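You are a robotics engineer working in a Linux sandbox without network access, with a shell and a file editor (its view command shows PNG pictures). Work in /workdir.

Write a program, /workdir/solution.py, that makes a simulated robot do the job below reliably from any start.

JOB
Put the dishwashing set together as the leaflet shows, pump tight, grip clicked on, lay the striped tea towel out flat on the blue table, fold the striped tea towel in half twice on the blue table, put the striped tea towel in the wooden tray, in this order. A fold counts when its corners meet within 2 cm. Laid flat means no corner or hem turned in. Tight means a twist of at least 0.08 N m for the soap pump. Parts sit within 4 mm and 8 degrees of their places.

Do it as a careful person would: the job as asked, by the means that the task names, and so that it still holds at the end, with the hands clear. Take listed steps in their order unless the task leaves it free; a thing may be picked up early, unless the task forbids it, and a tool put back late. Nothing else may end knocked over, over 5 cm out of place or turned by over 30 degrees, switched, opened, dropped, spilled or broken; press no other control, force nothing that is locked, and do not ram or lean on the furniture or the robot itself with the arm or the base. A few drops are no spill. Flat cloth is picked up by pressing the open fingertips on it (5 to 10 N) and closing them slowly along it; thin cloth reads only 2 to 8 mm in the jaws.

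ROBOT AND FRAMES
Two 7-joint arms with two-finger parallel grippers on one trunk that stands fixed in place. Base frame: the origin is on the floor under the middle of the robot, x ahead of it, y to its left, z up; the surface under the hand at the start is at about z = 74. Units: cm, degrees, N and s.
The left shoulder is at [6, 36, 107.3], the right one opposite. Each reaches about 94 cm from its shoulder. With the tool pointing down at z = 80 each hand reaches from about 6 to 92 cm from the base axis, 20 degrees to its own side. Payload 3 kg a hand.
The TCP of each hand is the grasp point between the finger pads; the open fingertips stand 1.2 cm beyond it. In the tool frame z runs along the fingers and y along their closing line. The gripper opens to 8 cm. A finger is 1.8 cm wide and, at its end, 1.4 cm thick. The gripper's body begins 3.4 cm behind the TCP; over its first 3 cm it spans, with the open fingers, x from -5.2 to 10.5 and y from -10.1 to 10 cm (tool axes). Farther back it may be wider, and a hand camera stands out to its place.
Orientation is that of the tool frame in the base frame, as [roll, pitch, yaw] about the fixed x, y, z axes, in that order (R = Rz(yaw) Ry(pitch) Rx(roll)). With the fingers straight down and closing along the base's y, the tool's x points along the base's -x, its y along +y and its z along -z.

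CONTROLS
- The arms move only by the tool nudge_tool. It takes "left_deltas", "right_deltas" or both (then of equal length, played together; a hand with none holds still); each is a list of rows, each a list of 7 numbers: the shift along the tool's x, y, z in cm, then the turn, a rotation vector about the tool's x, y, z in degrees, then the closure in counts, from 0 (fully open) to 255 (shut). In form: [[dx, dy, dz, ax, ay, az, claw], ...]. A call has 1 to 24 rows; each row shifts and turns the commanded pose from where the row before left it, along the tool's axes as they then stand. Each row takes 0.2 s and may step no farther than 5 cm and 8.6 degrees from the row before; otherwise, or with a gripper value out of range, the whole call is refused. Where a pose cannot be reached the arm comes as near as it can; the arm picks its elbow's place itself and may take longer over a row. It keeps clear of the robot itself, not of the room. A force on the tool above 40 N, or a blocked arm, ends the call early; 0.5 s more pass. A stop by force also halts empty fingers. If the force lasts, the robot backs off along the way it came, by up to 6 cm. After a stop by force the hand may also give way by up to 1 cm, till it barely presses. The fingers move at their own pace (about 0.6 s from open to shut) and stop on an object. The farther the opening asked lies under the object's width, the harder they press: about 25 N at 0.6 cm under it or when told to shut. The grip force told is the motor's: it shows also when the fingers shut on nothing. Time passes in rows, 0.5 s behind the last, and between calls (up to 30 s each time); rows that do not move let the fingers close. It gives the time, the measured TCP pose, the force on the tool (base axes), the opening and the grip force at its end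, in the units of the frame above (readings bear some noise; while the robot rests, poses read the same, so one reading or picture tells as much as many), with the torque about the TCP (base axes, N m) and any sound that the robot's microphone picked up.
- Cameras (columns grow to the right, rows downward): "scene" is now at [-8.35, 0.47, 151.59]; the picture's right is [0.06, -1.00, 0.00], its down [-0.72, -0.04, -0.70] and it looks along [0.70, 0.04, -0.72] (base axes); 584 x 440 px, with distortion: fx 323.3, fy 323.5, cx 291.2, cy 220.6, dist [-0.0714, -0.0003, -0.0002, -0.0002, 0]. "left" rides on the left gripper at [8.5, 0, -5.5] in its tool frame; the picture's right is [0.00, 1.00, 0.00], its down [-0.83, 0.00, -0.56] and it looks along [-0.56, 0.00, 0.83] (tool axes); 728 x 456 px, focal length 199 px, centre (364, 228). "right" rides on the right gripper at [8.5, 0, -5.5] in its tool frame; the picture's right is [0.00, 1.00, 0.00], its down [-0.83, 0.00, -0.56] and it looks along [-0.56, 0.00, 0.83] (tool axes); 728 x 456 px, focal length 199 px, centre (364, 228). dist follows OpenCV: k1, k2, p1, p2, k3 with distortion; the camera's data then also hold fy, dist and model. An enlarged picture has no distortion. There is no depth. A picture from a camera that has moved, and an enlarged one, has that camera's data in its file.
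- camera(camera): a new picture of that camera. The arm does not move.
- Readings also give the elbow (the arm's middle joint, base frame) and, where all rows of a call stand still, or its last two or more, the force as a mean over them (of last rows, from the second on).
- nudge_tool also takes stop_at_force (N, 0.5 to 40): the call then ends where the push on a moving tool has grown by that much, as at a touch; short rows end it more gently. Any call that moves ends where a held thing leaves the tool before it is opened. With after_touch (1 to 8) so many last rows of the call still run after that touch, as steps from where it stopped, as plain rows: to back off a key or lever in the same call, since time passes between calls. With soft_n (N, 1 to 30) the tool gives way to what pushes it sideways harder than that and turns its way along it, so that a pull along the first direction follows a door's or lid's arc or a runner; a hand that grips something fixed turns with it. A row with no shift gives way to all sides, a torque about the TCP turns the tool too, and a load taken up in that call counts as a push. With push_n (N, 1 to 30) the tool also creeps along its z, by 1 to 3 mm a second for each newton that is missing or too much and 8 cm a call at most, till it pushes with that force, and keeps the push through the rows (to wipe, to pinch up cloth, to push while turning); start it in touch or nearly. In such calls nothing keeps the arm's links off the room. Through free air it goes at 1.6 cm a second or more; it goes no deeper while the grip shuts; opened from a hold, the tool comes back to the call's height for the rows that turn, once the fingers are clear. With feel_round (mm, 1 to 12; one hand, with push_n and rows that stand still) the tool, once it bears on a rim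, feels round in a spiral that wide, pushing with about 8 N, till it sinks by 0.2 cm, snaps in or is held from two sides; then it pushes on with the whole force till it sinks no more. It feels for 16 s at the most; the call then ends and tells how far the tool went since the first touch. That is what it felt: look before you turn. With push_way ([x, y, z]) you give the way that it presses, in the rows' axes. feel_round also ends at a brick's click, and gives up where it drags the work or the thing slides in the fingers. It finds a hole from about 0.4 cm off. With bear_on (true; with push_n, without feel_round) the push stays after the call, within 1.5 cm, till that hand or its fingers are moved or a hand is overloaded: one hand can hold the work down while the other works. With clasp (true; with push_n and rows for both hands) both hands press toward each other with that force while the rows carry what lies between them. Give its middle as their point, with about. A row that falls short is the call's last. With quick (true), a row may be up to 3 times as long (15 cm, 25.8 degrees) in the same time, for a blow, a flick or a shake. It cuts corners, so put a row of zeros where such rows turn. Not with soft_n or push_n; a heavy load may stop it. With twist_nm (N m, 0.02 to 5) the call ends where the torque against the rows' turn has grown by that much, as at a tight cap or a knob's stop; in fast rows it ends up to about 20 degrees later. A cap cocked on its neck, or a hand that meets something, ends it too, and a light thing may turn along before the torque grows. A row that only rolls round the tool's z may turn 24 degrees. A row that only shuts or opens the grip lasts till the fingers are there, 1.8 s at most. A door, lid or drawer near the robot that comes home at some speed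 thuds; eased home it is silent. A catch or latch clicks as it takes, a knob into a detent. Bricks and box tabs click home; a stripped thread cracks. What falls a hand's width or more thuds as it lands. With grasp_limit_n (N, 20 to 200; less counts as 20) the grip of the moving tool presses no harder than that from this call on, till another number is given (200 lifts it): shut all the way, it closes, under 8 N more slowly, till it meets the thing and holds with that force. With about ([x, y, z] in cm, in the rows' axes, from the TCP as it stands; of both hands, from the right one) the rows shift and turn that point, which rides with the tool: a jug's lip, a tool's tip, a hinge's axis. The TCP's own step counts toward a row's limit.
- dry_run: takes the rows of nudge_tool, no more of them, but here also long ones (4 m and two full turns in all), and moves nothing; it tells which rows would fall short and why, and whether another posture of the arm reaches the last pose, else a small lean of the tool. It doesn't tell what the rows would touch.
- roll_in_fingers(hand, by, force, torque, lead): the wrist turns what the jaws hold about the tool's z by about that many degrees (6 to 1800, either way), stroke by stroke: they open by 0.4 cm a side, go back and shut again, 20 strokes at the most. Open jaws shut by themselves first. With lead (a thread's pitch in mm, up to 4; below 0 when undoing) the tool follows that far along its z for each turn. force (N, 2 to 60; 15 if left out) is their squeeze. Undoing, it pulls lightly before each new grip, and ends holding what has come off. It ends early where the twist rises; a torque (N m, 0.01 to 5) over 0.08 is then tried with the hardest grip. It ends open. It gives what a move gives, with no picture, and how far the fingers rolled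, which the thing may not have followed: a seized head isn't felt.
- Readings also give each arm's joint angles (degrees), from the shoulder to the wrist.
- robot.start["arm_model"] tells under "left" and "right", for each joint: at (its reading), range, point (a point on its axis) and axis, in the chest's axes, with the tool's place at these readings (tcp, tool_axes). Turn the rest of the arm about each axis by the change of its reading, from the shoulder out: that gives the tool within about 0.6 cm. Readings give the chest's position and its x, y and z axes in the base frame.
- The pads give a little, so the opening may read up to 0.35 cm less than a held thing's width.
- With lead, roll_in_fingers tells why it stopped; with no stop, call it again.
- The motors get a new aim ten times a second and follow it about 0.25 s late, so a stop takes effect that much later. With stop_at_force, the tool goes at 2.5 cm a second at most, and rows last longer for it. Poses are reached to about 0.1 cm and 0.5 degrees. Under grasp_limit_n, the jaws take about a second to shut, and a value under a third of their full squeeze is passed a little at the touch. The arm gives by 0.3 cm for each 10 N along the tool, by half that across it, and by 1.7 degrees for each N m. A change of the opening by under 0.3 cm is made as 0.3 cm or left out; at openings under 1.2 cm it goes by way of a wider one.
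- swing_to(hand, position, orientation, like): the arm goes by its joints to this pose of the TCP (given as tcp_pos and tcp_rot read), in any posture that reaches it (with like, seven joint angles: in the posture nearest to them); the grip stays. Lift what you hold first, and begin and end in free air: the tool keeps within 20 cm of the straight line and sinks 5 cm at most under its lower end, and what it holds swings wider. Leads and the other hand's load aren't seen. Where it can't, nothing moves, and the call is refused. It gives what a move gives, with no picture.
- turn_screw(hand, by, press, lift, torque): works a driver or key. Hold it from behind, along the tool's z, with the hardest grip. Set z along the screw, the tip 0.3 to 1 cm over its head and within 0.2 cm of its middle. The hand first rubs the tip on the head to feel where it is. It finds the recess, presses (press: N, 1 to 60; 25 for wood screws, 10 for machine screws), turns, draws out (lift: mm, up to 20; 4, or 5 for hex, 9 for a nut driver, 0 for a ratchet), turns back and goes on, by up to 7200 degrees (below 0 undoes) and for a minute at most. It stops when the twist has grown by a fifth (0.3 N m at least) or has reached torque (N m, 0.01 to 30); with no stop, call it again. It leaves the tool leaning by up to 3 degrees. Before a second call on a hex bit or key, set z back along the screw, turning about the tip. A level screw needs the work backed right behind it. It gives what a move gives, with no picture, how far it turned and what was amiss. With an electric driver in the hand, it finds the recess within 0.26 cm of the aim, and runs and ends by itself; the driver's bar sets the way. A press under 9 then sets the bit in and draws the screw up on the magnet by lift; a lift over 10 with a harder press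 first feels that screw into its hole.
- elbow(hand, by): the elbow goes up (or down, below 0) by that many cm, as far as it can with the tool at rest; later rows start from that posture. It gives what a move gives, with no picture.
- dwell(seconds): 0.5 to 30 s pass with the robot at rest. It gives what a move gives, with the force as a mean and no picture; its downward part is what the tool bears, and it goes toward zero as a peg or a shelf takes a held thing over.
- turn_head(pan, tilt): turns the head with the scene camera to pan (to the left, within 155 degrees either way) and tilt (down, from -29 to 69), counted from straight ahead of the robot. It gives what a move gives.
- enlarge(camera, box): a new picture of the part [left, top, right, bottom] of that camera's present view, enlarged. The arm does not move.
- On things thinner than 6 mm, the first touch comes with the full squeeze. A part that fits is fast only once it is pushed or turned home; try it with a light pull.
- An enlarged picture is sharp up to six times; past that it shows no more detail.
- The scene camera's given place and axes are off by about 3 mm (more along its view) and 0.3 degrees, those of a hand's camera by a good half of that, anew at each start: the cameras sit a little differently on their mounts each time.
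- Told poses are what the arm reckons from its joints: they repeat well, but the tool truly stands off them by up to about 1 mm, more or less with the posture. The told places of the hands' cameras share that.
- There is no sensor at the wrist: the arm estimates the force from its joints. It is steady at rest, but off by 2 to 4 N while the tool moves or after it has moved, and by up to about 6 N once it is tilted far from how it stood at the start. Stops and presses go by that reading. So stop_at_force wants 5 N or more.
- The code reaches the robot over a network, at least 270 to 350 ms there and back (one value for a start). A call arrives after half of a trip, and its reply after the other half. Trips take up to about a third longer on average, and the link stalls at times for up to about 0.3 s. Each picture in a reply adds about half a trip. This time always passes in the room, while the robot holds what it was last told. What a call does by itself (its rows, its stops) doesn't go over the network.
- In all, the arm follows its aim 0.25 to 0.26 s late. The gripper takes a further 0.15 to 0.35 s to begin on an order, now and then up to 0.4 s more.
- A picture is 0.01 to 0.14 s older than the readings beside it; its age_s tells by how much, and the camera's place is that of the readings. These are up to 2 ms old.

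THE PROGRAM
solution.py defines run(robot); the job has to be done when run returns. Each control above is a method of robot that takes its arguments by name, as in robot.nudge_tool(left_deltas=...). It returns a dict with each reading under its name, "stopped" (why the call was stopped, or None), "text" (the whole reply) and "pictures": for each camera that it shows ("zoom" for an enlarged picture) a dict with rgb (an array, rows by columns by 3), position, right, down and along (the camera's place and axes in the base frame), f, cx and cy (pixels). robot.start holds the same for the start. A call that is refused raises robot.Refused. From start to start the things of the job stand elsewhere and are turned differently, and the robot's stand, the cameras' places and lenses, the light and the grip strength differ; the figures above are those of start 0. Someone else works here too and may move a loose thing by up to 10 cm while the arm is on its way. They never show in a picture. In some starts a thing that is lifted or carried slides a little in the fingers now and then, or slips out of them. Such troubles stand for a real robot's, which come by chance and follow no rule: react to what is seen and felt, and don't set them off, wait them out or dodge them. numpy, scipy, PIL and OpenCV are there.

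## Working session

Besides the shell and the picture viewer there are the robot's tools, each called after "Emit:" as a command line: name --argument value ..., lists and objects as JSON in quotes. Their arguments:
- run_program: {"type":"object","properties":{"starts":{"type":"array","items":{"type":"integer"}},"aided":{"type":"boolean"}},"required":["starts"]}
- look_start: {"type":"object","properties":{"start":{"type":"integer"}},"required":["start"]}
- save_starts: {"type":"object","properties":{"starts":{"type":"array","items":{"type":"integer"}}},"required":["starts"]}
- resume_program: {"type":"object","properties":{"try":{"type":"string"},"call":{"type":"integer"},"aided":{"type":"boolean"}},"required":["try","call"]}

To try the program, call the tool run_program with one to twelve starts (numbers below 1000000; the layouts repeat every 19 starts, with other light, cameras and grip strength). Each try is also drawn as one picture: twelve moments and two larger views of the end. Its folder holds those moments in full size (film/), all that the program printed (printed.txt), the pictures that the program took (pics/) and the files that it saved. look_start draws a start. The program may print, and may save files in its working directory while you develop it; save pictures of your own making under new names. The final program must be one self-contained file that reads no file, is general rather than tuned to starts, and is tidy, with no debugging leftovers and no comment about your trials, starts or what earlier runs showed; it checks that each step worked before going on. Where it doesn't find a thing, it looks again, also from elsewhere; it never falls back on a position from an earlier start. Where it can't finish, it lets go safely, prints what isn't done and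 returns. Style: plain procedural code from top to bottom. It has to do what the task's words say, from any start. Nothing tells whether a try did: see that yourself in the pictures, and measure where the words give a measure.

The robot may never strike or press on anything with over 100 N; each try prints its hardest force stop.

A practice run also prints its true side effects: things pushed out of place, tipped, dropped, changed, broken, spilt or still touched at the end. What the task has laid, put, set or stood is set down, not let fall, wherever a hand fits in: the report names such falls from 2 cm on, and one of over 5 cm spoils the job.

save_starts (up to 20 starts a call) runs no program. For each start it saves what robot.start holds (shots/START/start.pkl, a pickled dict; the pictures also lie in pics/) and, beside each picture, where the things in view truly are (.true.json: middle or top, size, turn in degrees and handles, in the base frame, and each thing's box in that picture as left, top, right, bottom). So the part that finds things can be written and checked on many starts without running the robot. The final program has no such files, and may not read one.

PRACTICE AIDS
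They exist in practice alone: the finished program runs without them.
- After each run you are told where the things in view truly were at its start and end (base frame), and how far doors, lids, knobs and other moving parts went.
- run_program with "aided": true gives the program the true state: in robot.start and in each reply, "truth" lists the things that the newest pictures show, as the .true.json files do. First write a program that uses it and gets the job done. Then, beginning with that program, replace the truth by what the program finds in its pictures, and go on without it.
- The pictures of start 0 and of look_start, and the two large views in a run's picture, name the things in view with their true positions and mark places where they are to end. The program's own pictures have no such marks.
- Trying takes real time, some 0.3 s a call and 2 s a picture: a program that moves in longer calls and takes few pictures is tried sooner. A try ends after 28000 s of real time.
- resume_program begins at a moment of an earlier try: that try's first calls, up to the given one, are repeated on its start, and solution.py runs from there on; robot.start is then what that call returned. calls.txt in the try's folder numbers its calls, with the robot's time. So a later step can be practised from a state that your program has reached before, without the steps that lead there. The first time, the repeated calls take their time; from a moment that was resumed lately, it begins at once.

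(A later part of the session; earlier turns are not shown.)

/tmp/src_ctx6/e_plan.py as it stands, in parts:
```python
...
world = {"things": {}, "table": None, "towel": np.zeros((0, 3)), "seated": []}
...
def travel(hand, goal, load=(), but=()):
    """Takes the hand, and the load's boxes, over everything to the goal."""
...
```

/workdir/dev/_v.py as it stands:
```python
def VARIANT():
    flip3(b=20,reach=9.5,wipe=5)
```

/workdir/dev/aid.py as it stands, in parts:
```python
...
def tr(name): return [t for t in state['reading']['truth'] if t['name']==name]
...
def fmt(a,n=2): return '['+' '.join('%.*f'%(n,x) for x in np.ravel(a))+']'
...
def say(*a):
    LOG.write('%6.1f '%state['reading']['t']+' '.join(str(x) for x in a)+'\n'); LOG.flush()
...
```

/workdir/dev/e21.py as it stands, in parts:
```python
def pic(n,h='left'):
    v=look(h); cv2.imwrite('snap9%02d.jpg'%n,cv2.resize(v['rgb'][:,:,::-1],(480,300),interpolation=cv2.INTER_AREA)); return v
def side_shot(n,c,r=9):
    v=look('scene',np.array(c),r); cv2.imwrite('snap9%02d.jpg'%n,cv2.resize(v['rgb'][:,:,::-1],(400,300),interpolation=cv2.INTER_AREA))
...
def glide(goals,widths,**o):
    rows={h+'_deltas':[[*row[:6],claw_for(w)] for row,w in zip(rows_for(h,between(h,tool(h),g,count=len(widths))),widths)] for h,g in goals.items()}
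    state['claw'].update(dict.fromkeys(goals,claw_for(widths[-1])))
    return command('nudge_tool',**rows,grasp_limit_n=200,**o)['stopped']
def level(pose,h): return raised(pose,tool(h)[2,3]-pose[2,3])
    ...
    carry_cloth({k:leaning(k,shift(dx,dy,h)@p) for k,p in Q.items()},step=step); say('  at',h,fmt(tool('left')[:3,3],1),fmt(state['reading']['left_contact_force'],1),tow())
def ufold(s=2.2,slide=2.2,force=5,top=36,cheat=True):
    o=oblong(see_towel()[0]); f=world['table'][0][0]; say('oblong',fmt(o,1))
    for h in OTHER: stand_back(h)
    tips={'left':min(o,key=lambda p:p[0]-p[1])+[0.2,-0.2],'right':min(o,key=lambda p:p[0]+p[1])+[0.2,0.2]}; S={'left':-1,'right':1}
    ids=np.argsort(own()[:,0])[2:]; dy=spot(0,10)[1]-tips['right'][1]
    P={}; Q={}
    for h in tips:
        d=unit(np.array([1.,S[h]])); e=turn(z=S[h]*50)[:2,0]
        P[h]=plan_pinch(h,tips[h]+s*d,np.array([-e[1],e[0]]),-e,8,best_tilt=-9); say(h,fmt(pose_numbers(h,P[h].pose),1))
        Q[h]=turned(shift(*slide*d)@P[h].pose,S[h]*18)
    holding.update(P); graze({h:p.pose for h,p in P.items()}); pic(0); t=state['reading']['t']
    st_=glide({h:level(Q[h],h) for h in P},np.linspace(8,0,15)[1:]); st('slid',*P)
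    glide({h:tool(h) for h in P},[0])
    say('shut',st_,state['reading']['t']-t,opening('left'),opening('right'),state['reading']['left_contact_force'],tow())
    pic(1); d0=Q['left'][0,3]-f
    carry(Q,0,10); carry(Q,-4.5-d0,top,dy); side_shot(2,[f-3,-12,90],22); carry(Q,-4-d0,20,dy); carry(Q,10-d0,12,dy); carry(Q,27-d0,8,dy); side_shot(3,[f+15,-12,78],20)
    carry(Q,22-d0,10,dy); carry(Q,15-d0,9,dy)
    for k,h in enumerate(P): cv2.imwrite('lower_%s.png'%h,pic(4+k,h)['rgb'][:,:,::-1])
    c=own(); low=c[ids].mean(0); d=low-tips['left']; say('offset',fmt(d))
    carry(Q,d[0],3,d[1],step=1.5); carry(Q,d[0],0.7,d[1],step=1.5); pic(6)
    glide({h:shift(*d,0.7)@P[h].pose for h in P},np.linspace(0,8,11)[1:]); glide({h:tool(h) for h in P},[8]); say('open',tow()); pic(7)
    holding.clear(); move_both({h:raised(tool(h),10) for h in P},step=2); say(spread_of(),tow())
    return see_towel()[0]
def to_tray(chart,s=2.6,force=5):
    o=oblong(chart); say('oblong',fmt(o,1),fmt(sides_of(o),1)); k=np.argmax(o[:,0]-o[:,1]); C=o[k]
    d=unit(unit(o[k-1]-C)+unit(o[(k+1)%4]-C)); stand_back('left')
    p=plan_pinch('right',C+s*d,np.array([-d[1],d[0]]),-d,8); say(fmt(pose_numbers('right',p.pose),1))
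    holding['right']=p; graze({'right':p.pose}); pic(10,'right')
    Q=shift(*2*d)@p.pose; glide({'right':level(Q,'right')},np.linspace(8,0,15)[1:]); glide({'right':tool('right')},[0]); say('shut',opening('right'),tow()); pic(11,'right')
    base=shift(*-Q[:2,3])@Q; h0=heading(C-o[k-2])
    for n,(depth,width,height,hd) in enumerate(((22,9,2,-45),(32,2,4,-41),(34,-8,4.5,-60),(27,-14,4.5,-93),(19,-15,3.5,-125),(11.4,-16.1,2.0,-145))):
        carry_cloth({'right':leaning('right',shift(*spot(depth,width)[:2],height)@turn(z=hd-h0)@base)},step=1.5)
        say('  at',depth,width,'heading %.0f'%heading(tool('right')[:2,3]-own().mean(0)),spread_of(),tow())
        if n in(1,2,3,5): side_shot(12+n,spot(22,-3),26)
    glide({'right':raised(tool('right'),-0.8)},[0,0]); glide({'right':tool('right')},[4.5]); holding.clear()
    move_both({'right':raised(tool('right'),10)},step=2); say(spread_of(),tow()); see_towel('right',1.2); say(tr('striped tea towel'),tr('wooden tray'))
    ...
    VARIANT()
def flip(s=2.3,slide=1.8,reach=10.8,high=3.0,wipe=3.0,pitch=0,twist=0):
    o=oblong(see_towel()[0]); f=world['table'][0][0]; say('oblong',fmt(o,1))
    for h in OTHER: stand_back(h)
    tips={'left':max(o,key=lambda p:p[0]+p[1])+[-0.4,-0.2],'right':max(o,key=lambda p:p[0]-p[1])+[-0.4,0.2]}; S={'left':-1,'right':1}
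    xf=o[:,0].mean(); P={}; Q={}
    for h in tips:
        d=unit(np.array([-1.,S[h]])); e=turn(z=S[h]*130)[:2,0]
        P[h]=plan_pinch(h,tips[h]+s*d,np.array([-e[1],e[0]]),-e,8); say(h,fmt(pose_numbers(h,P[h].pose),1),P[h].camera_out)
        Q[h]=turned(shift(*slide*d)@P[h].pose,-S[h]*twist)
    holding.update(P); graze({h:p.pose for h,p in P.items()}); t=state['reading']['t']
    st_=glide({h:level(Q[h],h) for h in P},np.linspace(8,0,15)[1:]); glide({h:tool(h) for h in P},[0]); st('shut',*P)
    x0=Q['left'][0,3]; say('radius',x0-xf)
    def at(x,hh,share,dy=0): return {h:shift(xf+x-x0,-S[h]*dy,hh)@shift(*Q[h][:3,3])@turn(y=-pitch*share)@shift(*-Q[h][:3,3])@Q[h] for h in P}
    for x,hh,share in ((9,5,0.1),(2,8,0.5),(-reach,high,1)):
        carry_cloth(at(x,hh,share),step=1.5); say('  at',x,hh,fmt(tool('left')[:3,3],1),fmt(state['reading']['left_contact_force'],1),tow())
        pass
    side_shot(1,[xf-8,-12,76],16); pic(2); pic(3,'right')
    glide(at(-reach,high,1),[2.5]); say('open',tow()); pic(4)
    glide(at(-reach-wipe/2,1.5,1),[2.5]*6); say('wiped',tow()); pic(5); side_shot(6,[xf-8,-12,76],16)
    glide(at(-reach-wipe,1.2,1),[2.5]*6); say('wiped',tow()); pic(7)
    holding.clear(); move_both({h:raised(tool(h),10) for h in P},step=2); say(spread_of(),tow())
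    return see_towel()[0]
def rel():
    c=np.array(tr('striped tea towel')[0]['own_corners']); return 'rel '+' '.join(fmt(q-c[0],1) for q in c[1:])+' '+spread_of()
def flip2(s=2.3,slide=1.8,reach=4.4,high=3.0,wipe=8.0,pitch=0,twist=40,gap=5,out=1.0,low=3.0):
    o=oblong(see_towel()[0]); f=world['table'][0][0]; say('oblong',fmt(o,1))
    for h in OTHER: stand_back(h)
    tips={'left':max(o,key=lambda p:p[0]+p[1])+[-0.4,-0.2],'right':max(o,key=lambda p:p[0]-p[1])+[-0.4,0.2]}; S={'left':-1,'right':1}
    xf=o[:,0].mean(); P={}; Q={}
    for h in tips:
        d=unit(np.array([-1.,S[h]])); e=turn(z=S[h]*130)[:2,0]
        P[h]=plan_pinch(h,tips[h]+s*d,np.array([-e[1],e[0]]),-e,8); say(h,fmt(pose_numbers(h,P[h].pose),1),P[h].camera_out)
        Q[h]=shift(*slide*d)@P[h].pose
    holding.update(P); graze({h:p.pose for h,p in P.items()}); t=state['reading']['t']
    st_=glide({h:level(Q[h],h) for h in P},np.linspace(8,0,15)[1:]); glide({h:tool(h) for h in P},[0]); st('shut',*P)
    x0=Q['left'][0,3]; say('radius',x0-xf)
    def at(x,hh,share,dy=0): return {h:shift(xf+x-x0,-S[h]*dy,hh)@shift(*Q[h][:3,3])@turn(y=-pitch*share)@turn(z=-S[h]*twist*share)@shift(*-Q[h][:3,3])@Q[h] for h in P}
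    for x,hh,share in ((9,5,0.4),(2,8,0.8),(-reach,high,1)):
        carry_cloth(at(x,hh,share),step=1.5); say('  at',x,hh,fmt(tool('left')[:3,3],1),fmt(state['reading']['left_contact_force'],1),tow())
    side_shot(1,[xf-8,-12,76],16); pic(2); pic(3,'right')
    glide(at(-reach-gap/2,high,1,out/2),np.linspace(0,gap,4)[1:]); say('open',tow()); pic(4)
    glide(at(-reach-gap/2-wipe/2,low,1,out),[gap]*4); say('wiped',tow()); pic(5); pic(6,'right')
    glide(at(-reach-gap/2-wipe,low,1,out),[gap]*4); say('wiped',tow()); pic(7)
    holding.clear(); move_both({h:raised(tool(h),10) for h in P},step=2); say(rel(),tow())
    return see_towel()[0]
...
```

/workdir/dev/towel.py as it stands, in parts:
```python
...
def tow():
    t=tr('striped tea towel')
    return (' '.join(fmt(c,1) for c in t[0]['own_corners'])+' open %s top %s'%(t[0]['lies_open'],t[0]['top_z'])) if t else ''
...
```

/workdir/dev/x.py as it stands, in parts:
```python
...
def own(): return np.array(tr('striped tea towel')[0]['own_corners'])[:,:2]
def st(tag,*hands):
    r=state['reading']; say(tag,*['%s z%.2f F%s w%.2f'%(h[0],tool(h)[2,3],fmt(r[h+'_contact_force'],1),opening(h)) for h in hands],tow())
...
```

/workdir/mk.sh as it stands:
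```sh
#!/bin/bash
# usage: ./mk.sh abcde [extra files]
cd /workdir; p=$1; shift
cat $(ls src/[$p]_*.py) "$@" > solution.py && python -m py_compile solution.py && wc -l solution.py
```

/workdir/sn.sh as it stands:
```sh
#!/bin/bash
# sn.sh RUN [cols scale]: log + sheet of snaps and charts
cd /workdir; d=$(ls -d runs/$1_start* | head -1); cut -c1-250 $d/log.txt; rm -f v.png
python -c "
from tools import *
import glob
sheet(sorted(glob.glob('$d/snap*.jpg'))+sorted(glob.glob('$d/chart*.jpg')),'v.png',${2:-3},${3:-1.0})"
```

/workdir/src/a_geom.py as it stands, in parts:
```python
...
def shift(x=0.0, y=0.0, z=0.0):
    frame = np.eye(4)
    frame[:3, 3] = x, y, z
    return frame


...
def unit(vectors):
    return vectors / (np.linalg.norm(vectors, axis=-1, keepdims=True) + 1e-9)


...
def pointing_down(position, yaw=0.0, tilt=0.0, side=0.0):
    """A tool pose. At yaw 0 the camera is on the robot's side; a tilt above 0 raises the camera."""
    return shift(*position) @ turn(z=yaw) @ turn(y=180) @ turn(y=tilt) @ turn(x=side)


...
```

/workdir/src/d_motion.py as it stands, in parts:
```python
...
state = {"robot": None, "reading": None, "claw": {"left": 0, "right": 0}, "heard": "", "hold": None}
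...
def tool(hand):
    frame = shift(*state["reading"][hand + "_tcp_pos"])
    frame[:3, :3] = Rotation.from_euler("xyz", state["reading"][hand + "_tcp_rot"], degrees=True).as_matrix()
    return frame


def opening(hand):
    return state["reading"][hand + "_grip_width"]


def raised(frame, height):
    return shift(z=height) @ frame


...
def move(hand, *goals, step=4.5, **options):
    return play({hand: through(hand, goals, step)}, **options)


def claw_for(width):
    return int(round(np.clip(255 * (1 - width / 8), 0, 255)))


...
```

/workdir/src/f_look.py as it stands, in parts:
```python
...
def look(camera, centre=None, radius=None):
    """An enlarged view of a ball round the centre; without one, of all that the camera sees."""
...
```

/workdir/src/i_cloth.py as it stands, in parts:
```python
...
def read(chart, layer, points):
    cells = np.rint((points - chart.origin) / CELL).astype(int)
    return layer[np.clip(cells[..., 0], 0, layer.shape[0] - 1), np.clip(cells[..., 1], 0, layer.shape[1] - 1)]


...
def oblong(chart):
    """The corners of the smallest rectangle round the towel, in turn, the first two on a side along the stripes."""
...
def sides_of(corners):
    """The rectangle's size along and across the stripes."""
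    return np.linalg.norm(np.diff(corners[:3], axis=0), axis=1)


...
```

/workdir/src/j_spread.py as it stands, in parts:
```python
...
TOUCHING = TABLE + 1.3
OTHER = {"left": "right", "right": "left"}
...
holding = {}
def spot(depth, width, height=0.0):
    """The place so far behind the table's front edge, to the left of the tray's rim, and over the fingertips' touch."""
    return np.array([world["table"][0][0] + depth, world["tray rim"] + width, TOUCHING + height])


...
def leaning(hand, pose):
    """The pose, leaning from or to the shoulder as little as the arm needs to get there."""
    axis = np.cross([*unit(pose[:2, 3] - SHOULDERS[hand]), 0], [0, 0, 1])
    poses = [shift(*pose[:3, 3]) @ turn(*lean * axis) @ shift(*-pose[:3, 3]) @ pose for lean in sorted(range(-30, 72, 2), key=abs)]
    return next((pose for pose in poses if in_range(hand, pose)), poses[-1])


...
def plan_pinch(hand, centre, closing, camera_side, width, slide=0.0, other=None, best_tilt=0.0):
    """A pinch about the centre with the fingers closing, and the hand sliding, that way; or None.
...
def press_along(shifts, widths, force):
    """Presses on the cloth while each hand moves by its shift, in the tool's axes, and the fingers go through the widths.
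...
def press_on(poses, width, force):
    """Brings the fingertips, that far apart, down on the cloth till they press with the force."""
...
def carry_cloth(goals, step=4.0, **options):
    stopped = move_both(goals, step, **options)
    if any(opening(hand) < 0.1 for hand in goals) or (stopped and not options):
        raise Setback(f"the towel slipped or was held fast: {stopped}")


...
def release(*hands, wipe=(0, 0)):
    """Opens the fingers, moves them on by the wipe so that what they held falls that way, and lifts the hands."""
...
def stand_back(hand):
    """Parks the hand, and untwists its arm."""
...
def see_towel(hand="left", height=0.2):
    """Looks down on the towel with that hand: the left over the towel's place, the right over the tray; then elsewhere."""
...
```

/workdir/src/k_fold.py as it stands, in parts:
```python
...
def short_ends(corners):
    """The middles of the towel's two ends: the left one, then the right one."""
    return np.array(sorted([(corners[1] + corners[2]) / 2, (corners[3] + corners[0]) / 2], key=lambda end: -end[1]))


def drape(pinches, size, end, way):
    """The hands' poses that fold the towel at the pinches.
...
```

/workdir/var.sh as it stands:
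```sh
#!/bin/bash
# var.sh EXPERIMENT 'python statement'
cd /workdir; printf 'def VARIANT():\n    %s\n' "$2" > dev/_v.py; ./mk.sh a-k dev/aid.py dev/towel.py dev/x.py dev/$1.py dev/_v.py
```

View /workdir/v.png

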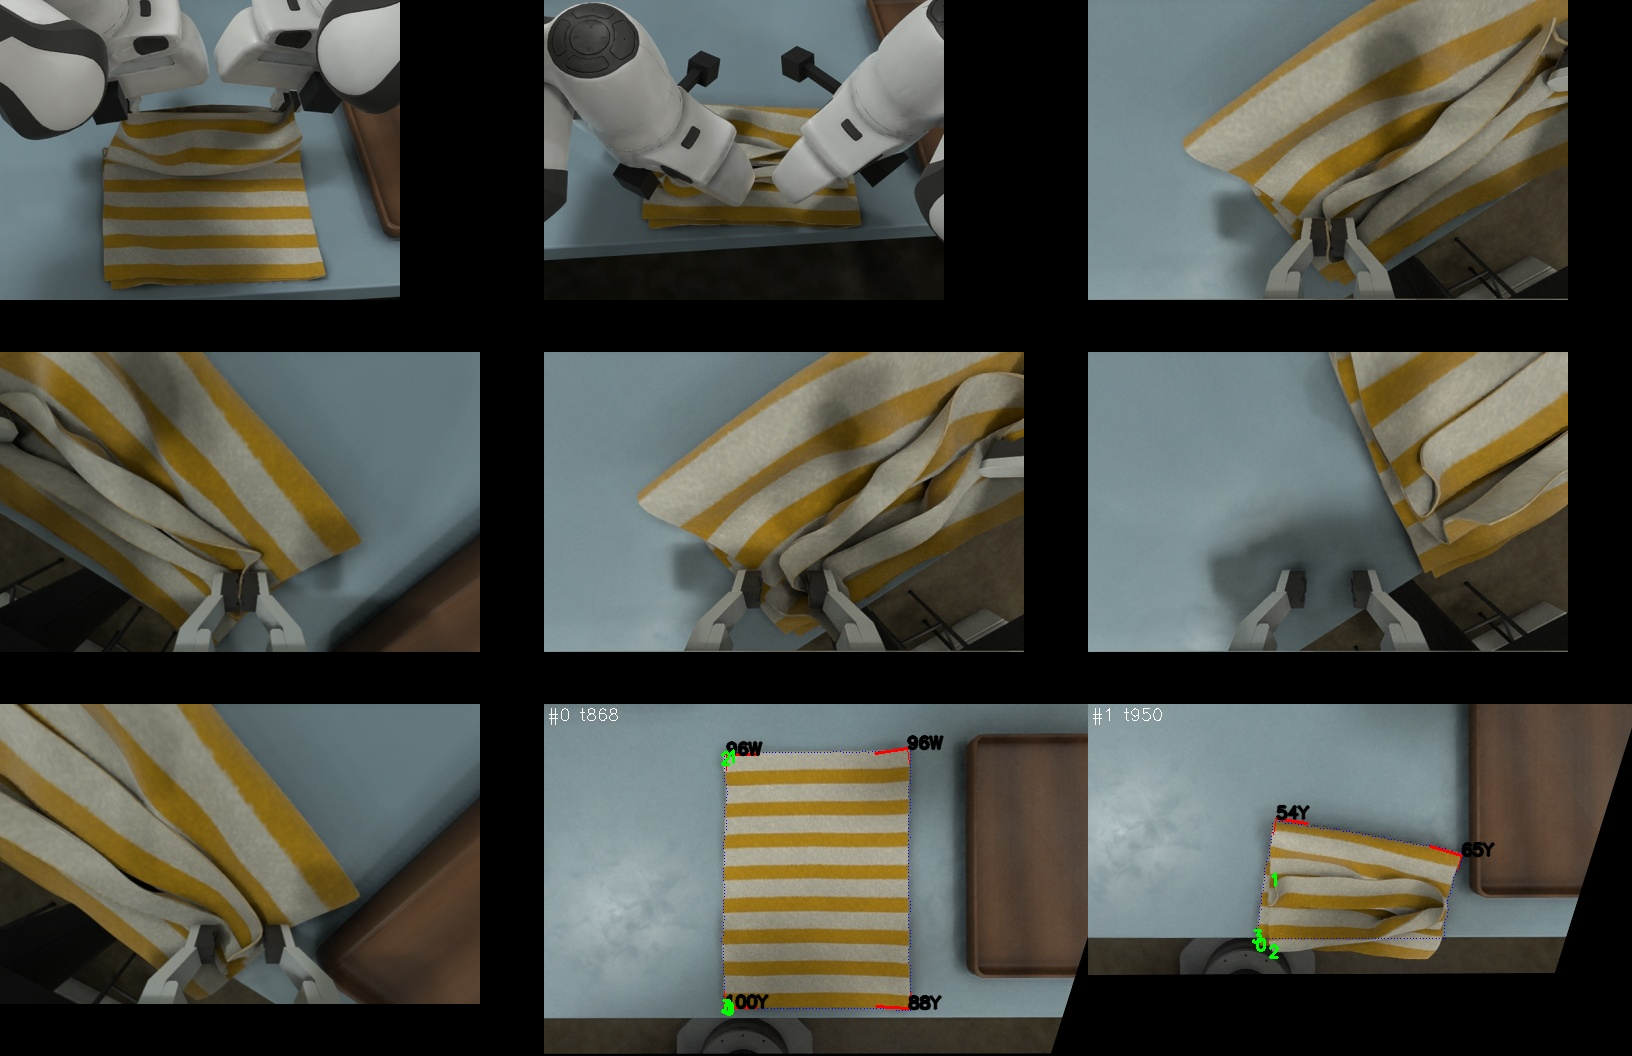

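```bash
cd /workdir
python - <<'E'
s=open('/workdir/dev/e21.py').read()
head=s[:s.index('def ufold')]
tray=s[s.index('def to_tray'):s.index('def flip(')]
rel=s[s.index('def rel()'):s.index('def flip2')]
open('/workdir/dev/e22.py','w').write(head+tray+rel+'''
def draws(c0,line):
    c=own(); d=c-c0
    return 'draw B near %.1f far %.1f  T near %.1f far %.1f  dy %s'%(d[0,0],-d[1,0],d[3,0],-d[2,0],fmt(d[:,1],1))
def land(Q,size=15.5,gather=3.5,dy=0,end=24.2):
    f=world['table'][0][0]; x0=np.mean([q[0,3] for q in Q.values()])
    at=lambda x,h:{k:leaning(k,shift(f+x-x0,dy,TOUCHING+h-q[2,3])@q) for k,q in Q.items()}
    carry_cloth(at(x0-f,16),step=2.0); c=np.array(tr('striped tea towel')[0]['own_corners']); L=tool('left')[:3,3]
    say('HANG drop',fmt(L[2]-c[:,2],1),'dx',fmt(c[:,0]-L[0],1),'dy',fmt(c[:,1]-L[1],1),opening('left'),opening('right')); side_shot(7,[x0,-12,84],16)
    for x,h in ((-3.5,17),(-3.5,9),(8,3),(end-3.2,2.5),(end,1)):
        carry_cloth(at(x,h),step=2.0); say('  at',x,h,tow())
    release('left','right',wipe=np.array([4.5,0])); say(rel(),tow())
    return see_towel()[0]
def bd(w=7,push=3.8,hover=0.6,inset=2.0,at=3.5,lift=0.5,wide=8):
    o=oblong(see_towel()[0]); say('oblong',fmt(o,1)); c0=own()
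    for h in OTHER: stand_back(h)
    left,right=short_ends(o); line=unit(right-left); across=np.array([-line[1],line[0]]); half=sides_of(o)[1]/2-0.5
    R=plan_pinch('right',right-2.2*line,across,line,w); L=plan_pinch('left',left+(inset+0.3)*line,across,-line,wide)
    holding.update(left=L,right=R); press_on({'right':R.pose},w,8)
    press_along({'right':(0,0,0)},np.linspace(w,0,9)[1:],8); move('right',raised(tool('right'),lift)); say('crease',opening('right'),draws(c0,line)); side_shot(0,[*o.mean(0),75],18)
    for n,side in enumerate((-1,1)):
        start=shift(*(side*(half+1.5+1.2)*across+(at-inset)*line))@L.pose
        if n==0: start=shift(x=max(0,world['table'][0][0]-0.7-start[0,3]))@start
        state['claw']['left']=255; travel('left',raised(start,6)); move('left',raised(start,1),step=2); move('left',raised(start,-0.6),step=0.15,stop_at_force=6); st('touch','left')
        goal=level(shift(*(side*(half+1.5-push)*across+(at-inset)*line))@L.pose,'left')
        s=move('left',raised(goal,0.02),step=0.4); say('pushed',s,state['reading']['left_contact_force'],draws(c0,line))
        move('left',shift(*0.7*side*across,0.3)@tool('left'),shift(*0.7*side*across,7)@tool('left'),step=2); say('  off',draws(c0,line)); side_shot(1+n,[*o.mean(0),75],18)
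    state['claw']['left']=claw_for(wide); move('left',raised(L.pose,7)); pic(3); move('left',raised(L.pose,0.25+hover),step=1.5); pic(4); say('down',draws(c0,line))
    glide({'left':tool('left')},np.linspace(wide,2,5)[1:]); say('half',opening('left'),draws(c0,line)); pic(5)
    glide({'left':tool('left')},[1,0]); say('shut',opening('left'),draws(c0,line)); pic(6)
    return land({h:tool(h) for h in OTHER},dy=spot(0,8)[1]-right[1])
''')
E
./var.sh e22 'bd()'
```

```text
2264 solution.py
```

Emit:
resume_program --try "028_start18" --call 413 --aided true

```text
start 18: the program ran to its end; ended at 968 s after 48 calls; force stops 1, the hardest at 40 N; side effects: st grid on the floor; st pad1 on the floor; st pad2 on the floor; st bottle on the floor; st pump on the floor; st soap on the floor; picture: runs/047_start18/film.png
truly, at the start (base frame, cm): stoneware organizer middle [71.6, 26.5, 75.5], turned -102.0 degrees; drain insert middle [58.0, 20.5, 76.3], turned -15.0 degrees; scouring pad middle [64.9, 45.8, 76.5], turned -130.0 degrees; scouring pad middle [47.2, 13.4, 76.5], turned -122.0 degrees; amber soap bottle middle [70.8, -2.8, 79.1], turned 87.0 degrees; brush cup middle [47.3, -3.6, 75.4], turned 3.0 degrees; dish soap cake middle [54.3, 8.9, 74.6], turned -20.0 degrees; pot brush head middle [47.1, 21.9, 76.3], turned -96.0 degrees; soap pump middle [51.2, 6.6, 76.2], turned 33.0 degrees; pot brush grip middle [61.5, -1.3, 75.8], turned 40.0 degrees; striped tea towel middle [68.0, -15.7, 76.7], its own corners [[69.4, -14.0, 74.3], [78.9, -8.5, 76.7], [66.7, -10.9, 79.8], [62.1, -27.8, 74.1]], 16% lying open; blue table top [69.9, -5.0, 74.0], turned -90.0 degrees; tray top [60.0, -42.0, 74.5], turned -90.0 degrees; pump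 stand middle [57.5, 34.0, 78.2], turned -90.0 degrees; wooden tray middle [60.0, -42.0, 75.1], turned -90.0 degrees
truly, at the end (base frame, cm): stoneware organizer middle [68.9, 40.0, 75.5], turned -82.0 degrees; drain insert middle [37.2, 67.5, 2.8], turned 31.0 degrees; scouring pad middle [42.8, 79.5, 1.7], turned 155.0 degrees; scouring pad middle [41.8, 75.5, 2.9], turned 154.0 degrees; amber soap bottle middle [55.7, 70.5, 2.9], turned 90.0 degrees; brush cup middle [-231.0, -580.0, -5998.7], turned -24.0 degrees; dish soap cake middle [30.0, 69.8, 2.1], turned -24.0 degrees; pot brush head middle [38.6, 71.0, 2.8], turned 133.0 degrees; soap pump middle [37.5, 75.3, 2.8], turned -93.0 degrees; pot brush grip middle [36.0, 79.4, 2.3], turned -146.0 degrees; striped tea towel middle [56.7, -14.0, 74.7], its own corners [[42.6, -19.3, 74.9], [43.0, -15.3, 74.1], [51.2, -1.1, 74.1], [50.3, -1.0, 74.1]], 32% lying open; blue table top [69.9, -5.0, 74.0], turned -90.0 degrees; tray top [60.0, -42.0, 74.5], turned -90.0 degrees
```

```bash
cd /workdir && ./sn.sh 047 4 0.9
```

```text
 862.3 table ((39.9, 99.9), (-65.0, 55.0)) leaflet None [41.2 -1.7 74.1] [72.7 -2.1 75.0] [72.5 -1.3 75.1] [41.5 -1.3 74.2] open 0.52 top 75.3
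 868.8 chart #0 area 0.54 [41.2 -1.7 74.1] [72.7 -2.1 75.0] [72.5 -1.3 75.1] [41.5 -1.3 74.2] open 0.52 top 75.3
 868.8 oblong [73.7 -24.4 73.7 -0.8 41.1 -0.8 41.1 -24.4]
 884.4 pressed r z75.44 F6.0
 892.5    ! nudge_tool stopped in row 7 (right hand): the held thing left the tool; the commanded pose is now the measured one []
 894.1 crease 0.34 draw B near 0.2 far 0.1  T near 0.1 far 0.1  dy [-1.4 -1.0 -1.1 -1.4]
 905.0 touch l z75.26 F[1.9 -0.2 2.0] w0.00 [41.4 -3.1 74.1] [72.6 -3.1 74.9] [72.4 -2.4 75.0] [41.6 -2.7 74.2] open 0.48 top 76.6
 906.5    ! nudge_tool stopped in row 4 (left hand): the force on the tool passed its limit at 40 N (the readings are from after the stop); the commanded []
 906.5 pushed stopped in row 4 (left hand): the force on the tool passed its limit at 40 N (the readings are from after the stop); the commanded pose is now the measured one [3.3, -0.4, 0.3] draw B near 0.6 far 0.1  T near 0.2 far 0.1  dy [-1.4 -1.0 
 908.4   off draw B near 0.3 far 0.1  T near 0.1 far 0.1  dy [-1.5 -1.0 -1.1 -1.4]
 912.2    ! nudge_tool  ['left hand out of reach, approached as far as the arm can: row 10 (row 10: the arm is stretched; short by 0.4 cm and 0.0 degrees)']
 913.6    ! nudge_tool  ['left hand out of reach, approached as far as the arm can: row 2 (row 2: the arm is stretched; short by 1.7 cm and 0.0 degrees)']
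 920.3    ! nudge_tool  ['left hand out of reach, approached as far as the arm can: row 1 (row 1: the arm is stretched; short by 0.7 cm and 1.0 degrees)']
 920.3 touch l z76.44 F[2.4 -1.4 0.0] w0.00 [41.5 -3.2 74.1] [72.6 -3.1 74.9] [72.4 -2.4 75.0] [41.6 -2.7 74.2] open 0.48 top 76.6
 923.4 pushed None [2.4, -0.3, 1.8] draw B near 0.3 far 1.4  T near 0.1 far 3.2  dy [-1.5 -0.9 -1.3 -1.4]
 925.3   off draw B near 0.3 far 0.8  T near 0.1 far 2.1  dy [-1.5 -1.0 -0.9 -1.4]
 930.3 down draw B near 0.3 far 0.7  T near 0.1 far 1.6  dy [-1.5 -1.0 -0.9 -1.4]
 932.9 half 1.99 draw B near 0.3 far 0.7  T near 0.1 far 1.6  dy [-1.5 -1.0 -0.9 -1.4]
 936.2 shut 0.25 draw B near 0.8 far 1.1  T near 2.0 far 2.0  dy [-1.2 -0.6 -0.5 -0.7]
 939.4 HANG drop [17.0 16.2 14.9 15.6] dx [-4.9 5.3 2.2 -1.5] dy [-3.1 -4.6 0.9 1.0] 0.25 0.34
 943.0   at -3.5 17 [40.9 -7.9 74.1] [44.6 -9.7 75.1] [38.5 -0.8 77.6] [33.8 -0.5 77.0] open 0.14 top 92.9
 945.0   at -3.5 9 [35.2 -17.7 60.4] [37.9 -14.5 61.6] [37.6 -0.9 69.3] [35.0 -0.7 68.7] open 0.1 top 85.0
 947.3   at 8 3 [39.0 -17.3 61.4] [41.3 -14.5 63.0] [39.5 -0.4 70.7] [36.8 -0.3 70.4] open 0.22 top 79.0
 949.6   at 21.0 2.5 [39.1 -18.3 74.8] [39.8 -14.3 74.1] [49.0 -0.5 74.1] [47.9 0.0 74.1] open 0.29 top 78.6
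 951.0   at 24.2 1 [42.2 -19.0 75.0] [42.6 -15.1 74.1] [51.2 -1.0 74.1] [50.2 -0.6 74.1] open 0.3 top 77.3
 959.4 released ('left', 'right') {'wipe': array([4.5, 0. ])} [42.6 -19.3 74.9] [43.0 -15.3 74.1] [51.2 -1.1 74.1] [50.3 -1.0 74.1] open 0.32 top 76.7
 959.4 rel [0.4 4.0 -0.8] [8.6 18.2 -0.8] [7.7 18.3 -0.8] MAXD 20.15 [42.6 -19.3 74.9] [43.0 -15.3 74.1] [51.2 -1.1 74.1] [50.3 -1.0 74.1] open 0.32 top 76.7
 967.6 chart #1 area 0.34 [42.6 -19.3 74.9] [43.0 -15.3 74.1] [51.2 -1.1 74.1] [50.3 -1.0 74.1] open 0.32 top 76.7
```

View /workdir/v.png

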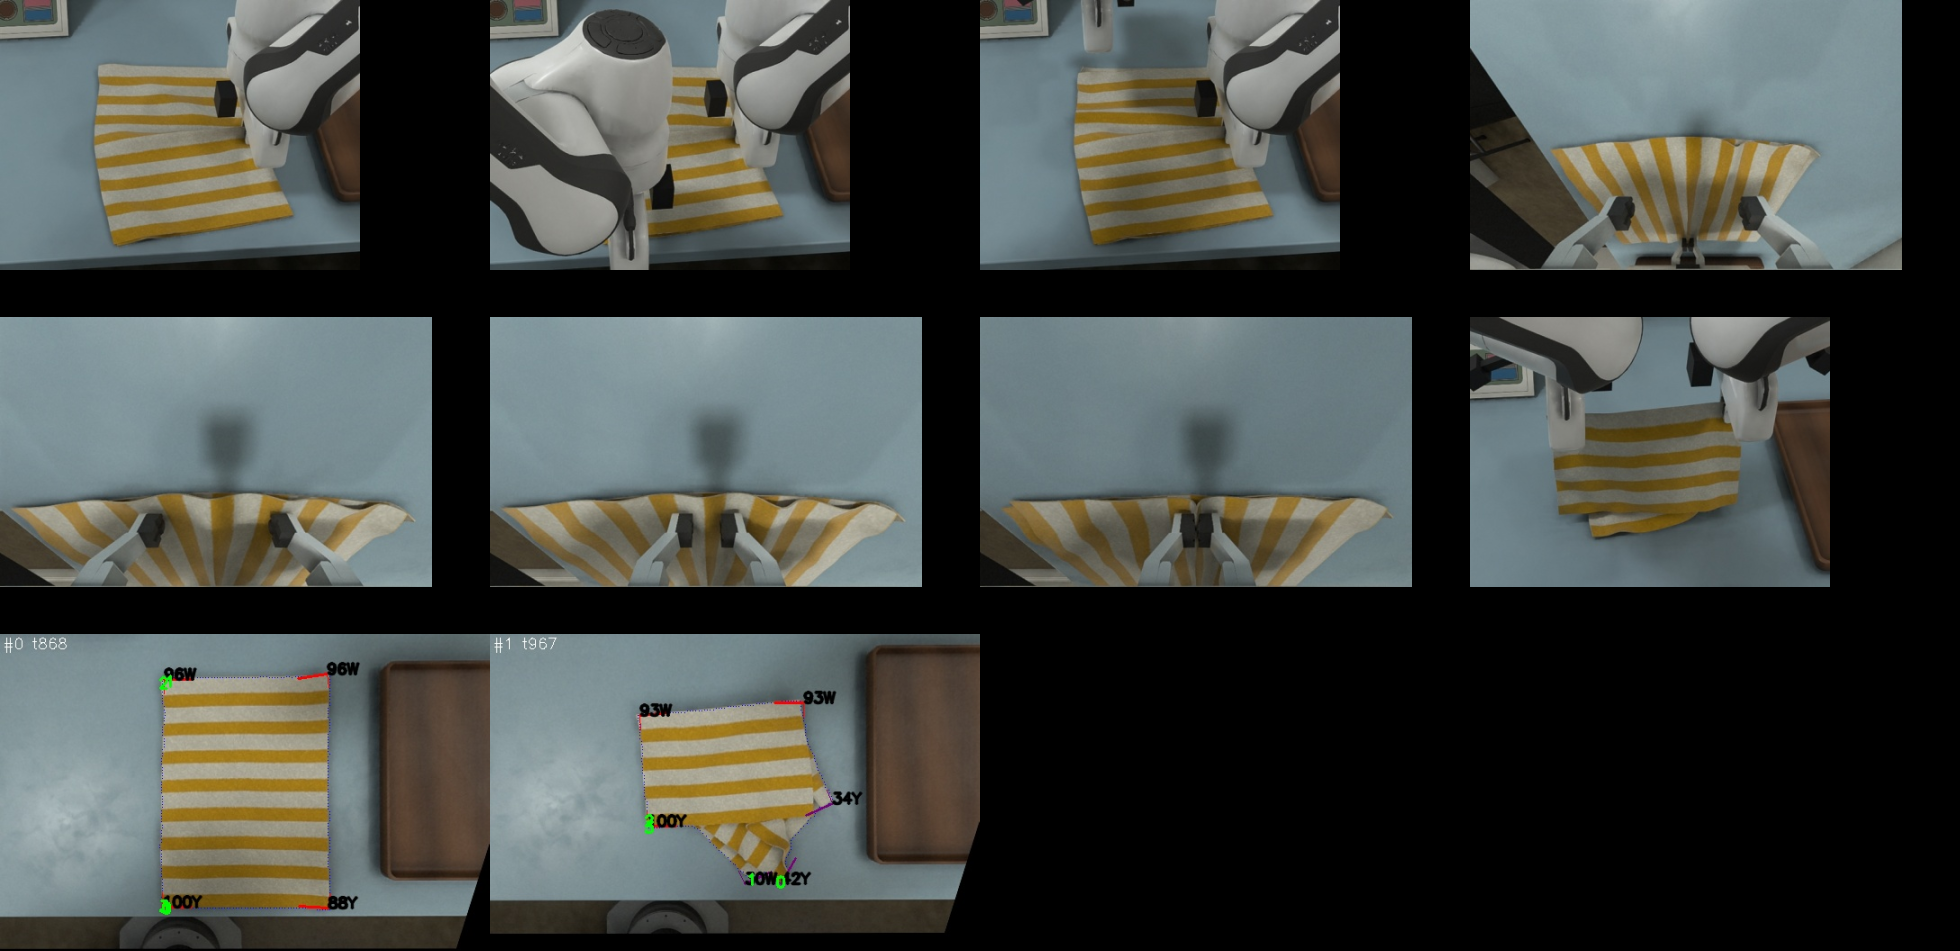

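```bash
cd /workdir
cat >> dev/e22.py <<'E'
def vertex(pair):
    c=own()[list(pair)]; m=c.mean(0); d=np.linalg.norm(c[0]-c[1])/2
    return m+[0,np.sqrt(max(15.5**2-d*d,0))]
def peek(n,c,yaw=-90,back=9,height=3):
    move('left',pointing_down([c[0],c[1]+back,TOUCHING+height],yaw,15)); v=look('left',np.r_[c[0],c[1]-3,75.5],9)
    cv2.imwrite('snap9%02d.jpg'%n,cv2.resize(v['rgb'][:,:,::-1],(480,300),interpolation=cv2.INTER_AREA))
def tent(w=7,lifts=(4,8,11),hover=0.3,inset=3.0,wide=6,pull=0):
    o=oblong(see_towel()[0]); say('oblong',fmt(o,1)); c0=own()
    for h in OTHER: stand_back(h)
    left,right=short_ends(o); line=unit(right-left); across=np.array([-line[1],line[0]])
    R=plan_pinch('right',right-2.2*line,across,line,w); L=plan_pinch('left',left+(inset+0.3)*line,across,-line,wide)
    holding.update(left=L,right=R); press_on({'right':R.pose},w,8)
    press_along({'right':(0,0,0)},np.linspace(w,0,9)[1:],8); say('crease',opening('right'),draws(c0,line))
    state['claw']['left']=claw_for(wide); travel('left',shift(0,9,8)@L.pose)
    for n,h in enumerate(lifts):
        move('right',shift(0,pull*h,h)@R.pose,step=1.0); say('lift',h,draws(c0,line),'vertex B',fmt(vertex((0,1)),1),'T',fmt(vertex((2,3)),1),tow())
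        side_shot(10*n,[*o.mean(0),77],18); peek(10*n+1,left)
    v=(vertex((0,1))+vertex((2,3)))/2; goal=shift(0,min(v[1],left[1])-left[1],0)@L.pose
    move('left',raised(goal,8)); pic(40); move('left',raised(goal,0.25+hover),step=1.0); pic(41); say('down',fmt(goal[:2,3],1),draws(c0,line),state['reading']['left_contact_force'])
    glide({'left':tool('left')},np.linspace(wide,2,5)[1:]); say('half',opening('left'),draws(c0,line)); pic(42)
    glide({'left':tool('left')},[1,0]); say('shut',opening('left'),draws(c0,line)); pic(43)
    Q={h:tool(h) for h in OTHER}; span=np.linalg.norm(Q['left'][:3,3]-Q['right'][:3,3]); say('span',span)
    Q['right']=shift(0,Q['left'][1,3]-span-Q['right'][1,3]+0.2,0)@Q['right']
    return land(Q,dy=spot(0,8)[1]-right[1])
E
sed -i 's/side_shot(7,\[x0,-12,84\],16)/side_shot(50,[x0,-12,84],16)/' dev/e22.py; ./var.sh e22 'tent()'
```

```text
2288 solution.py
```

Emit:
resume_program --try "028_start18" --call 413 --aided true

```text
start 18: the program ran to its end; ended at 946 s after 46 calls; force stops 0; side effects: st grid on the floor; st pad1 on the floor; st pad2 on the floor; st bottle on the floor; st pump on the floor; st soap on the floor; picture: runs/048_start18/film.png
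truly, at the start (base frame, cm): stoneware organizer middle [71.6, 26.5, 75.5], turned -102.0 degrees; drain insert middle [58.0, 20.5, 76.3], turned -15.0 degrees; scouring pad middle [64.9, 45.8, 76.5], turned -130.0 degrees; scouring pad middle [47.2, 13.4, 76.5], turned -122.0 degrees; amber soap bottle middle [70.8, -2.8, 79.1], turned 87.0 degrees; brush cup middle [47.3, -3.6, 75.4], turned 3.0 degrees; dish soap cake middle [54.3, 8.9, 74.6], turned -20.0 degrees; pot brush head middle [47.1, 21.9, 76.3], turned -96.0 degrees; soap pump middle [51.2, 6.6, 76.2], turned 33.0 degrees; pot brush grip middle [61.5, -1.3, 75.8], turned 40.0 degrees; striped tea towel middle [68.0, -15.7, 76.7], its own corners [[69.4, -14.0, 74.3], [78.9, -8.5, 76.7], [66.7, -10.9, 79.8], [62.1, -27.8, 74.1]], 16% lying open; blue table top [69.9, -5.0, 74.0], turned -90.0 degrees; tray top [60.0, -42.0, 74.5], turned -90.0 degrees; pump stand middle [57.5, 34.0, 78.2], turned -90.0 degrees; wooden tray middle [60.0, -42.0, 75.1], turned -90.0 degrees
truly, at the end (base frame, cm): stoneware organizer middle [68.9, 40.0, 75.5], turned -82.0 degrees; drain insert middle [37.2, 67.5, 2.8], turned 31.0 degrees; scouring pad middle [42.8, 79.5, 1.7], turned 155.0 degrees; scouring pad middle [41.8, 75.5, 2.9], turned 154.0 degrees; amber soap bottle middle [55.7, 70.5, 2.9], turned 90.0 degrees; brush cup middle [-231.0, -580.0, -5998.7], turned -24.0 degrees; dish soap cake middle [30.0, 69.8, 2.1], turned -24.0 degrees; pot brush head middle [38.6, 71.0, 2.8], turned 133.0 degrees; soap pump middle [37.5, 75.3, 2.8], turned -93.0 degrees; pot brush grip middle [36.0, 79.4, 2.3], turned -146.0 degrees; striped tea towel middle [59.2, -12.9, 74.4], its own corners [[50.2, -2.8,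 74.1], [55.3, -0.9, 74.1], [57.1, -0.2, 74.1], [51.2, -2.6, 74.3]], 29% lying open; blue table top [69.9, -5.0, 74.0], turned -90.0 degrees; tray top [60.0, -42.0, 74.5], turned -90.0 degrees
```

```bash
cd /workdir && ./sn.sh 048 4 0.9
```

```text
 862.3 table ((39.9, 99.9), (-65.0, 55.0)) leaflet None [41.2 -1.7 74.1] [72.7 -2.1 75.0] [72.5 -1.3 75.1] [41.5 -1.3 74.2] open 0.52 top 75.3
 868.9 chart #0 area 0.54 [41.2 -1.7 74.1] [72.7 -2.1 75.0] [72.5 -1.3 75.1] [41.5 -1.3 74.2] open 0.52 top 75.3
 868.9 oblong [73.7 -24.4 73.7 -0.8 41.1 -0.8 41.1 -24.4]
 883.7 pressed r z75.45 F8.9
 888.0 crease 0.39 draw B near 0.2 far 0.1  T near 0.1 far 0.1  dy [-1.5 -1.1 -1.2 -1.5]
 894.6 lift 4 draw B near 0.6 far 0.4  T near 0.5 far 0.5  dy [-2.2 -1.8 -1.8 -2.2] vertex B [57.0 -1.1] T [57.0 0.6] [41.8 -3.9 74.1] [72.3 -3.9 75.0] [72.0 -3.1 74.9] [42.0 -3.5 74.2] open 0.46 top 79.5
 899.0 lift 8 draw B near 1.6 far 1.4  T near 1.5 far 1.3  dy [-4.6 -4.0 -4.0 -4.6] vertex B [57.0 -0.1] T [57.1 0.8] [42.8 -6.3 74.1] [71.3 -6.1 75.0] [71.2 -5.3 75.0] [43.0 -5.9 74.2] open 0.39 top 84.0
 903.0 lift 11 draw B near 2.5 far 2.7  T near 2.4 far 2.7  dy [-6.4 -5.7 -5.7 -6.3] vertex B [56.9 0.3] T [56.8 1.2] [43.7 -8.1 74.1] [70.0 -7.8 75.1] [69.8 -7.0 75.0] [43.9 -7.6 74.2] open 0.32 top 86.9
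 909.8 down [57.4 -4.1] draw B near 2.5 far 3.2  T near 2.4 far 3.2  dy [-6.4 -6.0 -6.0 -6.4] [1.9, -0.9, 1.6]
 913.1 half 1.96 draw B near 2.5 far 4.7  T near 2.3 far 4.7  dy [-6.4 -5.4 -5.4 -6.4]
 915.3 shut 0.39 draw B near 2.6 far 6.0  T near 2.4 far 6.0  dy [-6.5 -4.8 -4.8 -6.5]
 915.3 span 20.902368286871223
 918.3 HANG drop [14.1 10.5 8.8 12.0] dx [-2.9 2.1 2.8 -4.5] dy [-0.7 -0.2 2.3 -0.8] 0.39 0.39
 922.0   at -3.5 17 [32.9 -3.3 78.2] [38.0 -2.6 81.8] [39.4 -0.5 83.4] [31.3 -3.9 80.3] open 0.09 top 94.8
 923.9   at -3.5 9 [35.0 -3.1 69.9] [37.4 -2.2 74.2] [38.8 -0.3 75.6] [32.6 -3.6 72.1] open 0.09 top 86.9
 926.2   at 8 3 [37.3 -3.0 70.1] [40.0 -1.1 74.1] [41.8 -0.5 74.1] [37.4 -2.6 71.5] open 0.2 top 80.8
 928.5   at 21.0 2.5 [47.4 -3.0 74.1] [52.9 -1.2 74.1] [54.7 -0.6 74.1] [48.5 -2.8 74.3] open 0.23 top 80.2
 929.7   at 24.2 1 [50.3 -2.6 74.1] [55.6 -1.1 74.1] [57.4 -0.4 74.1] [51.3 -2.5 74.3] open 0.25 top 78.9
 936.9 released ('left', 'right') {'wipe': array([4.5, 0. ])} [50.2 -2.8 74.1] [55.3 -0.9 74.1] [57.1 -0.2 74.1] [51.2 -2.6 74.3] open 0.29 top 76.1
 936.9 rel [5.1 1.9 0.0] [6.9 2.6 0.0] [1.0 0.2 0.2] MAXD 7.37 [50.2 -2.8 74.1] [55.3 -0.9 74.1] [57.1 -0.2 74.1] [51.2 -2.6 74.3] open 0.29 top 76.1
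 945.0 chart #1 area 0.30 [50.2 -2.8 74.1] [55.3 -0.9 74.1] [57.1 -0.2 74.1] [51.2 -2.6 74.3] open 0.29 top 76.1
```

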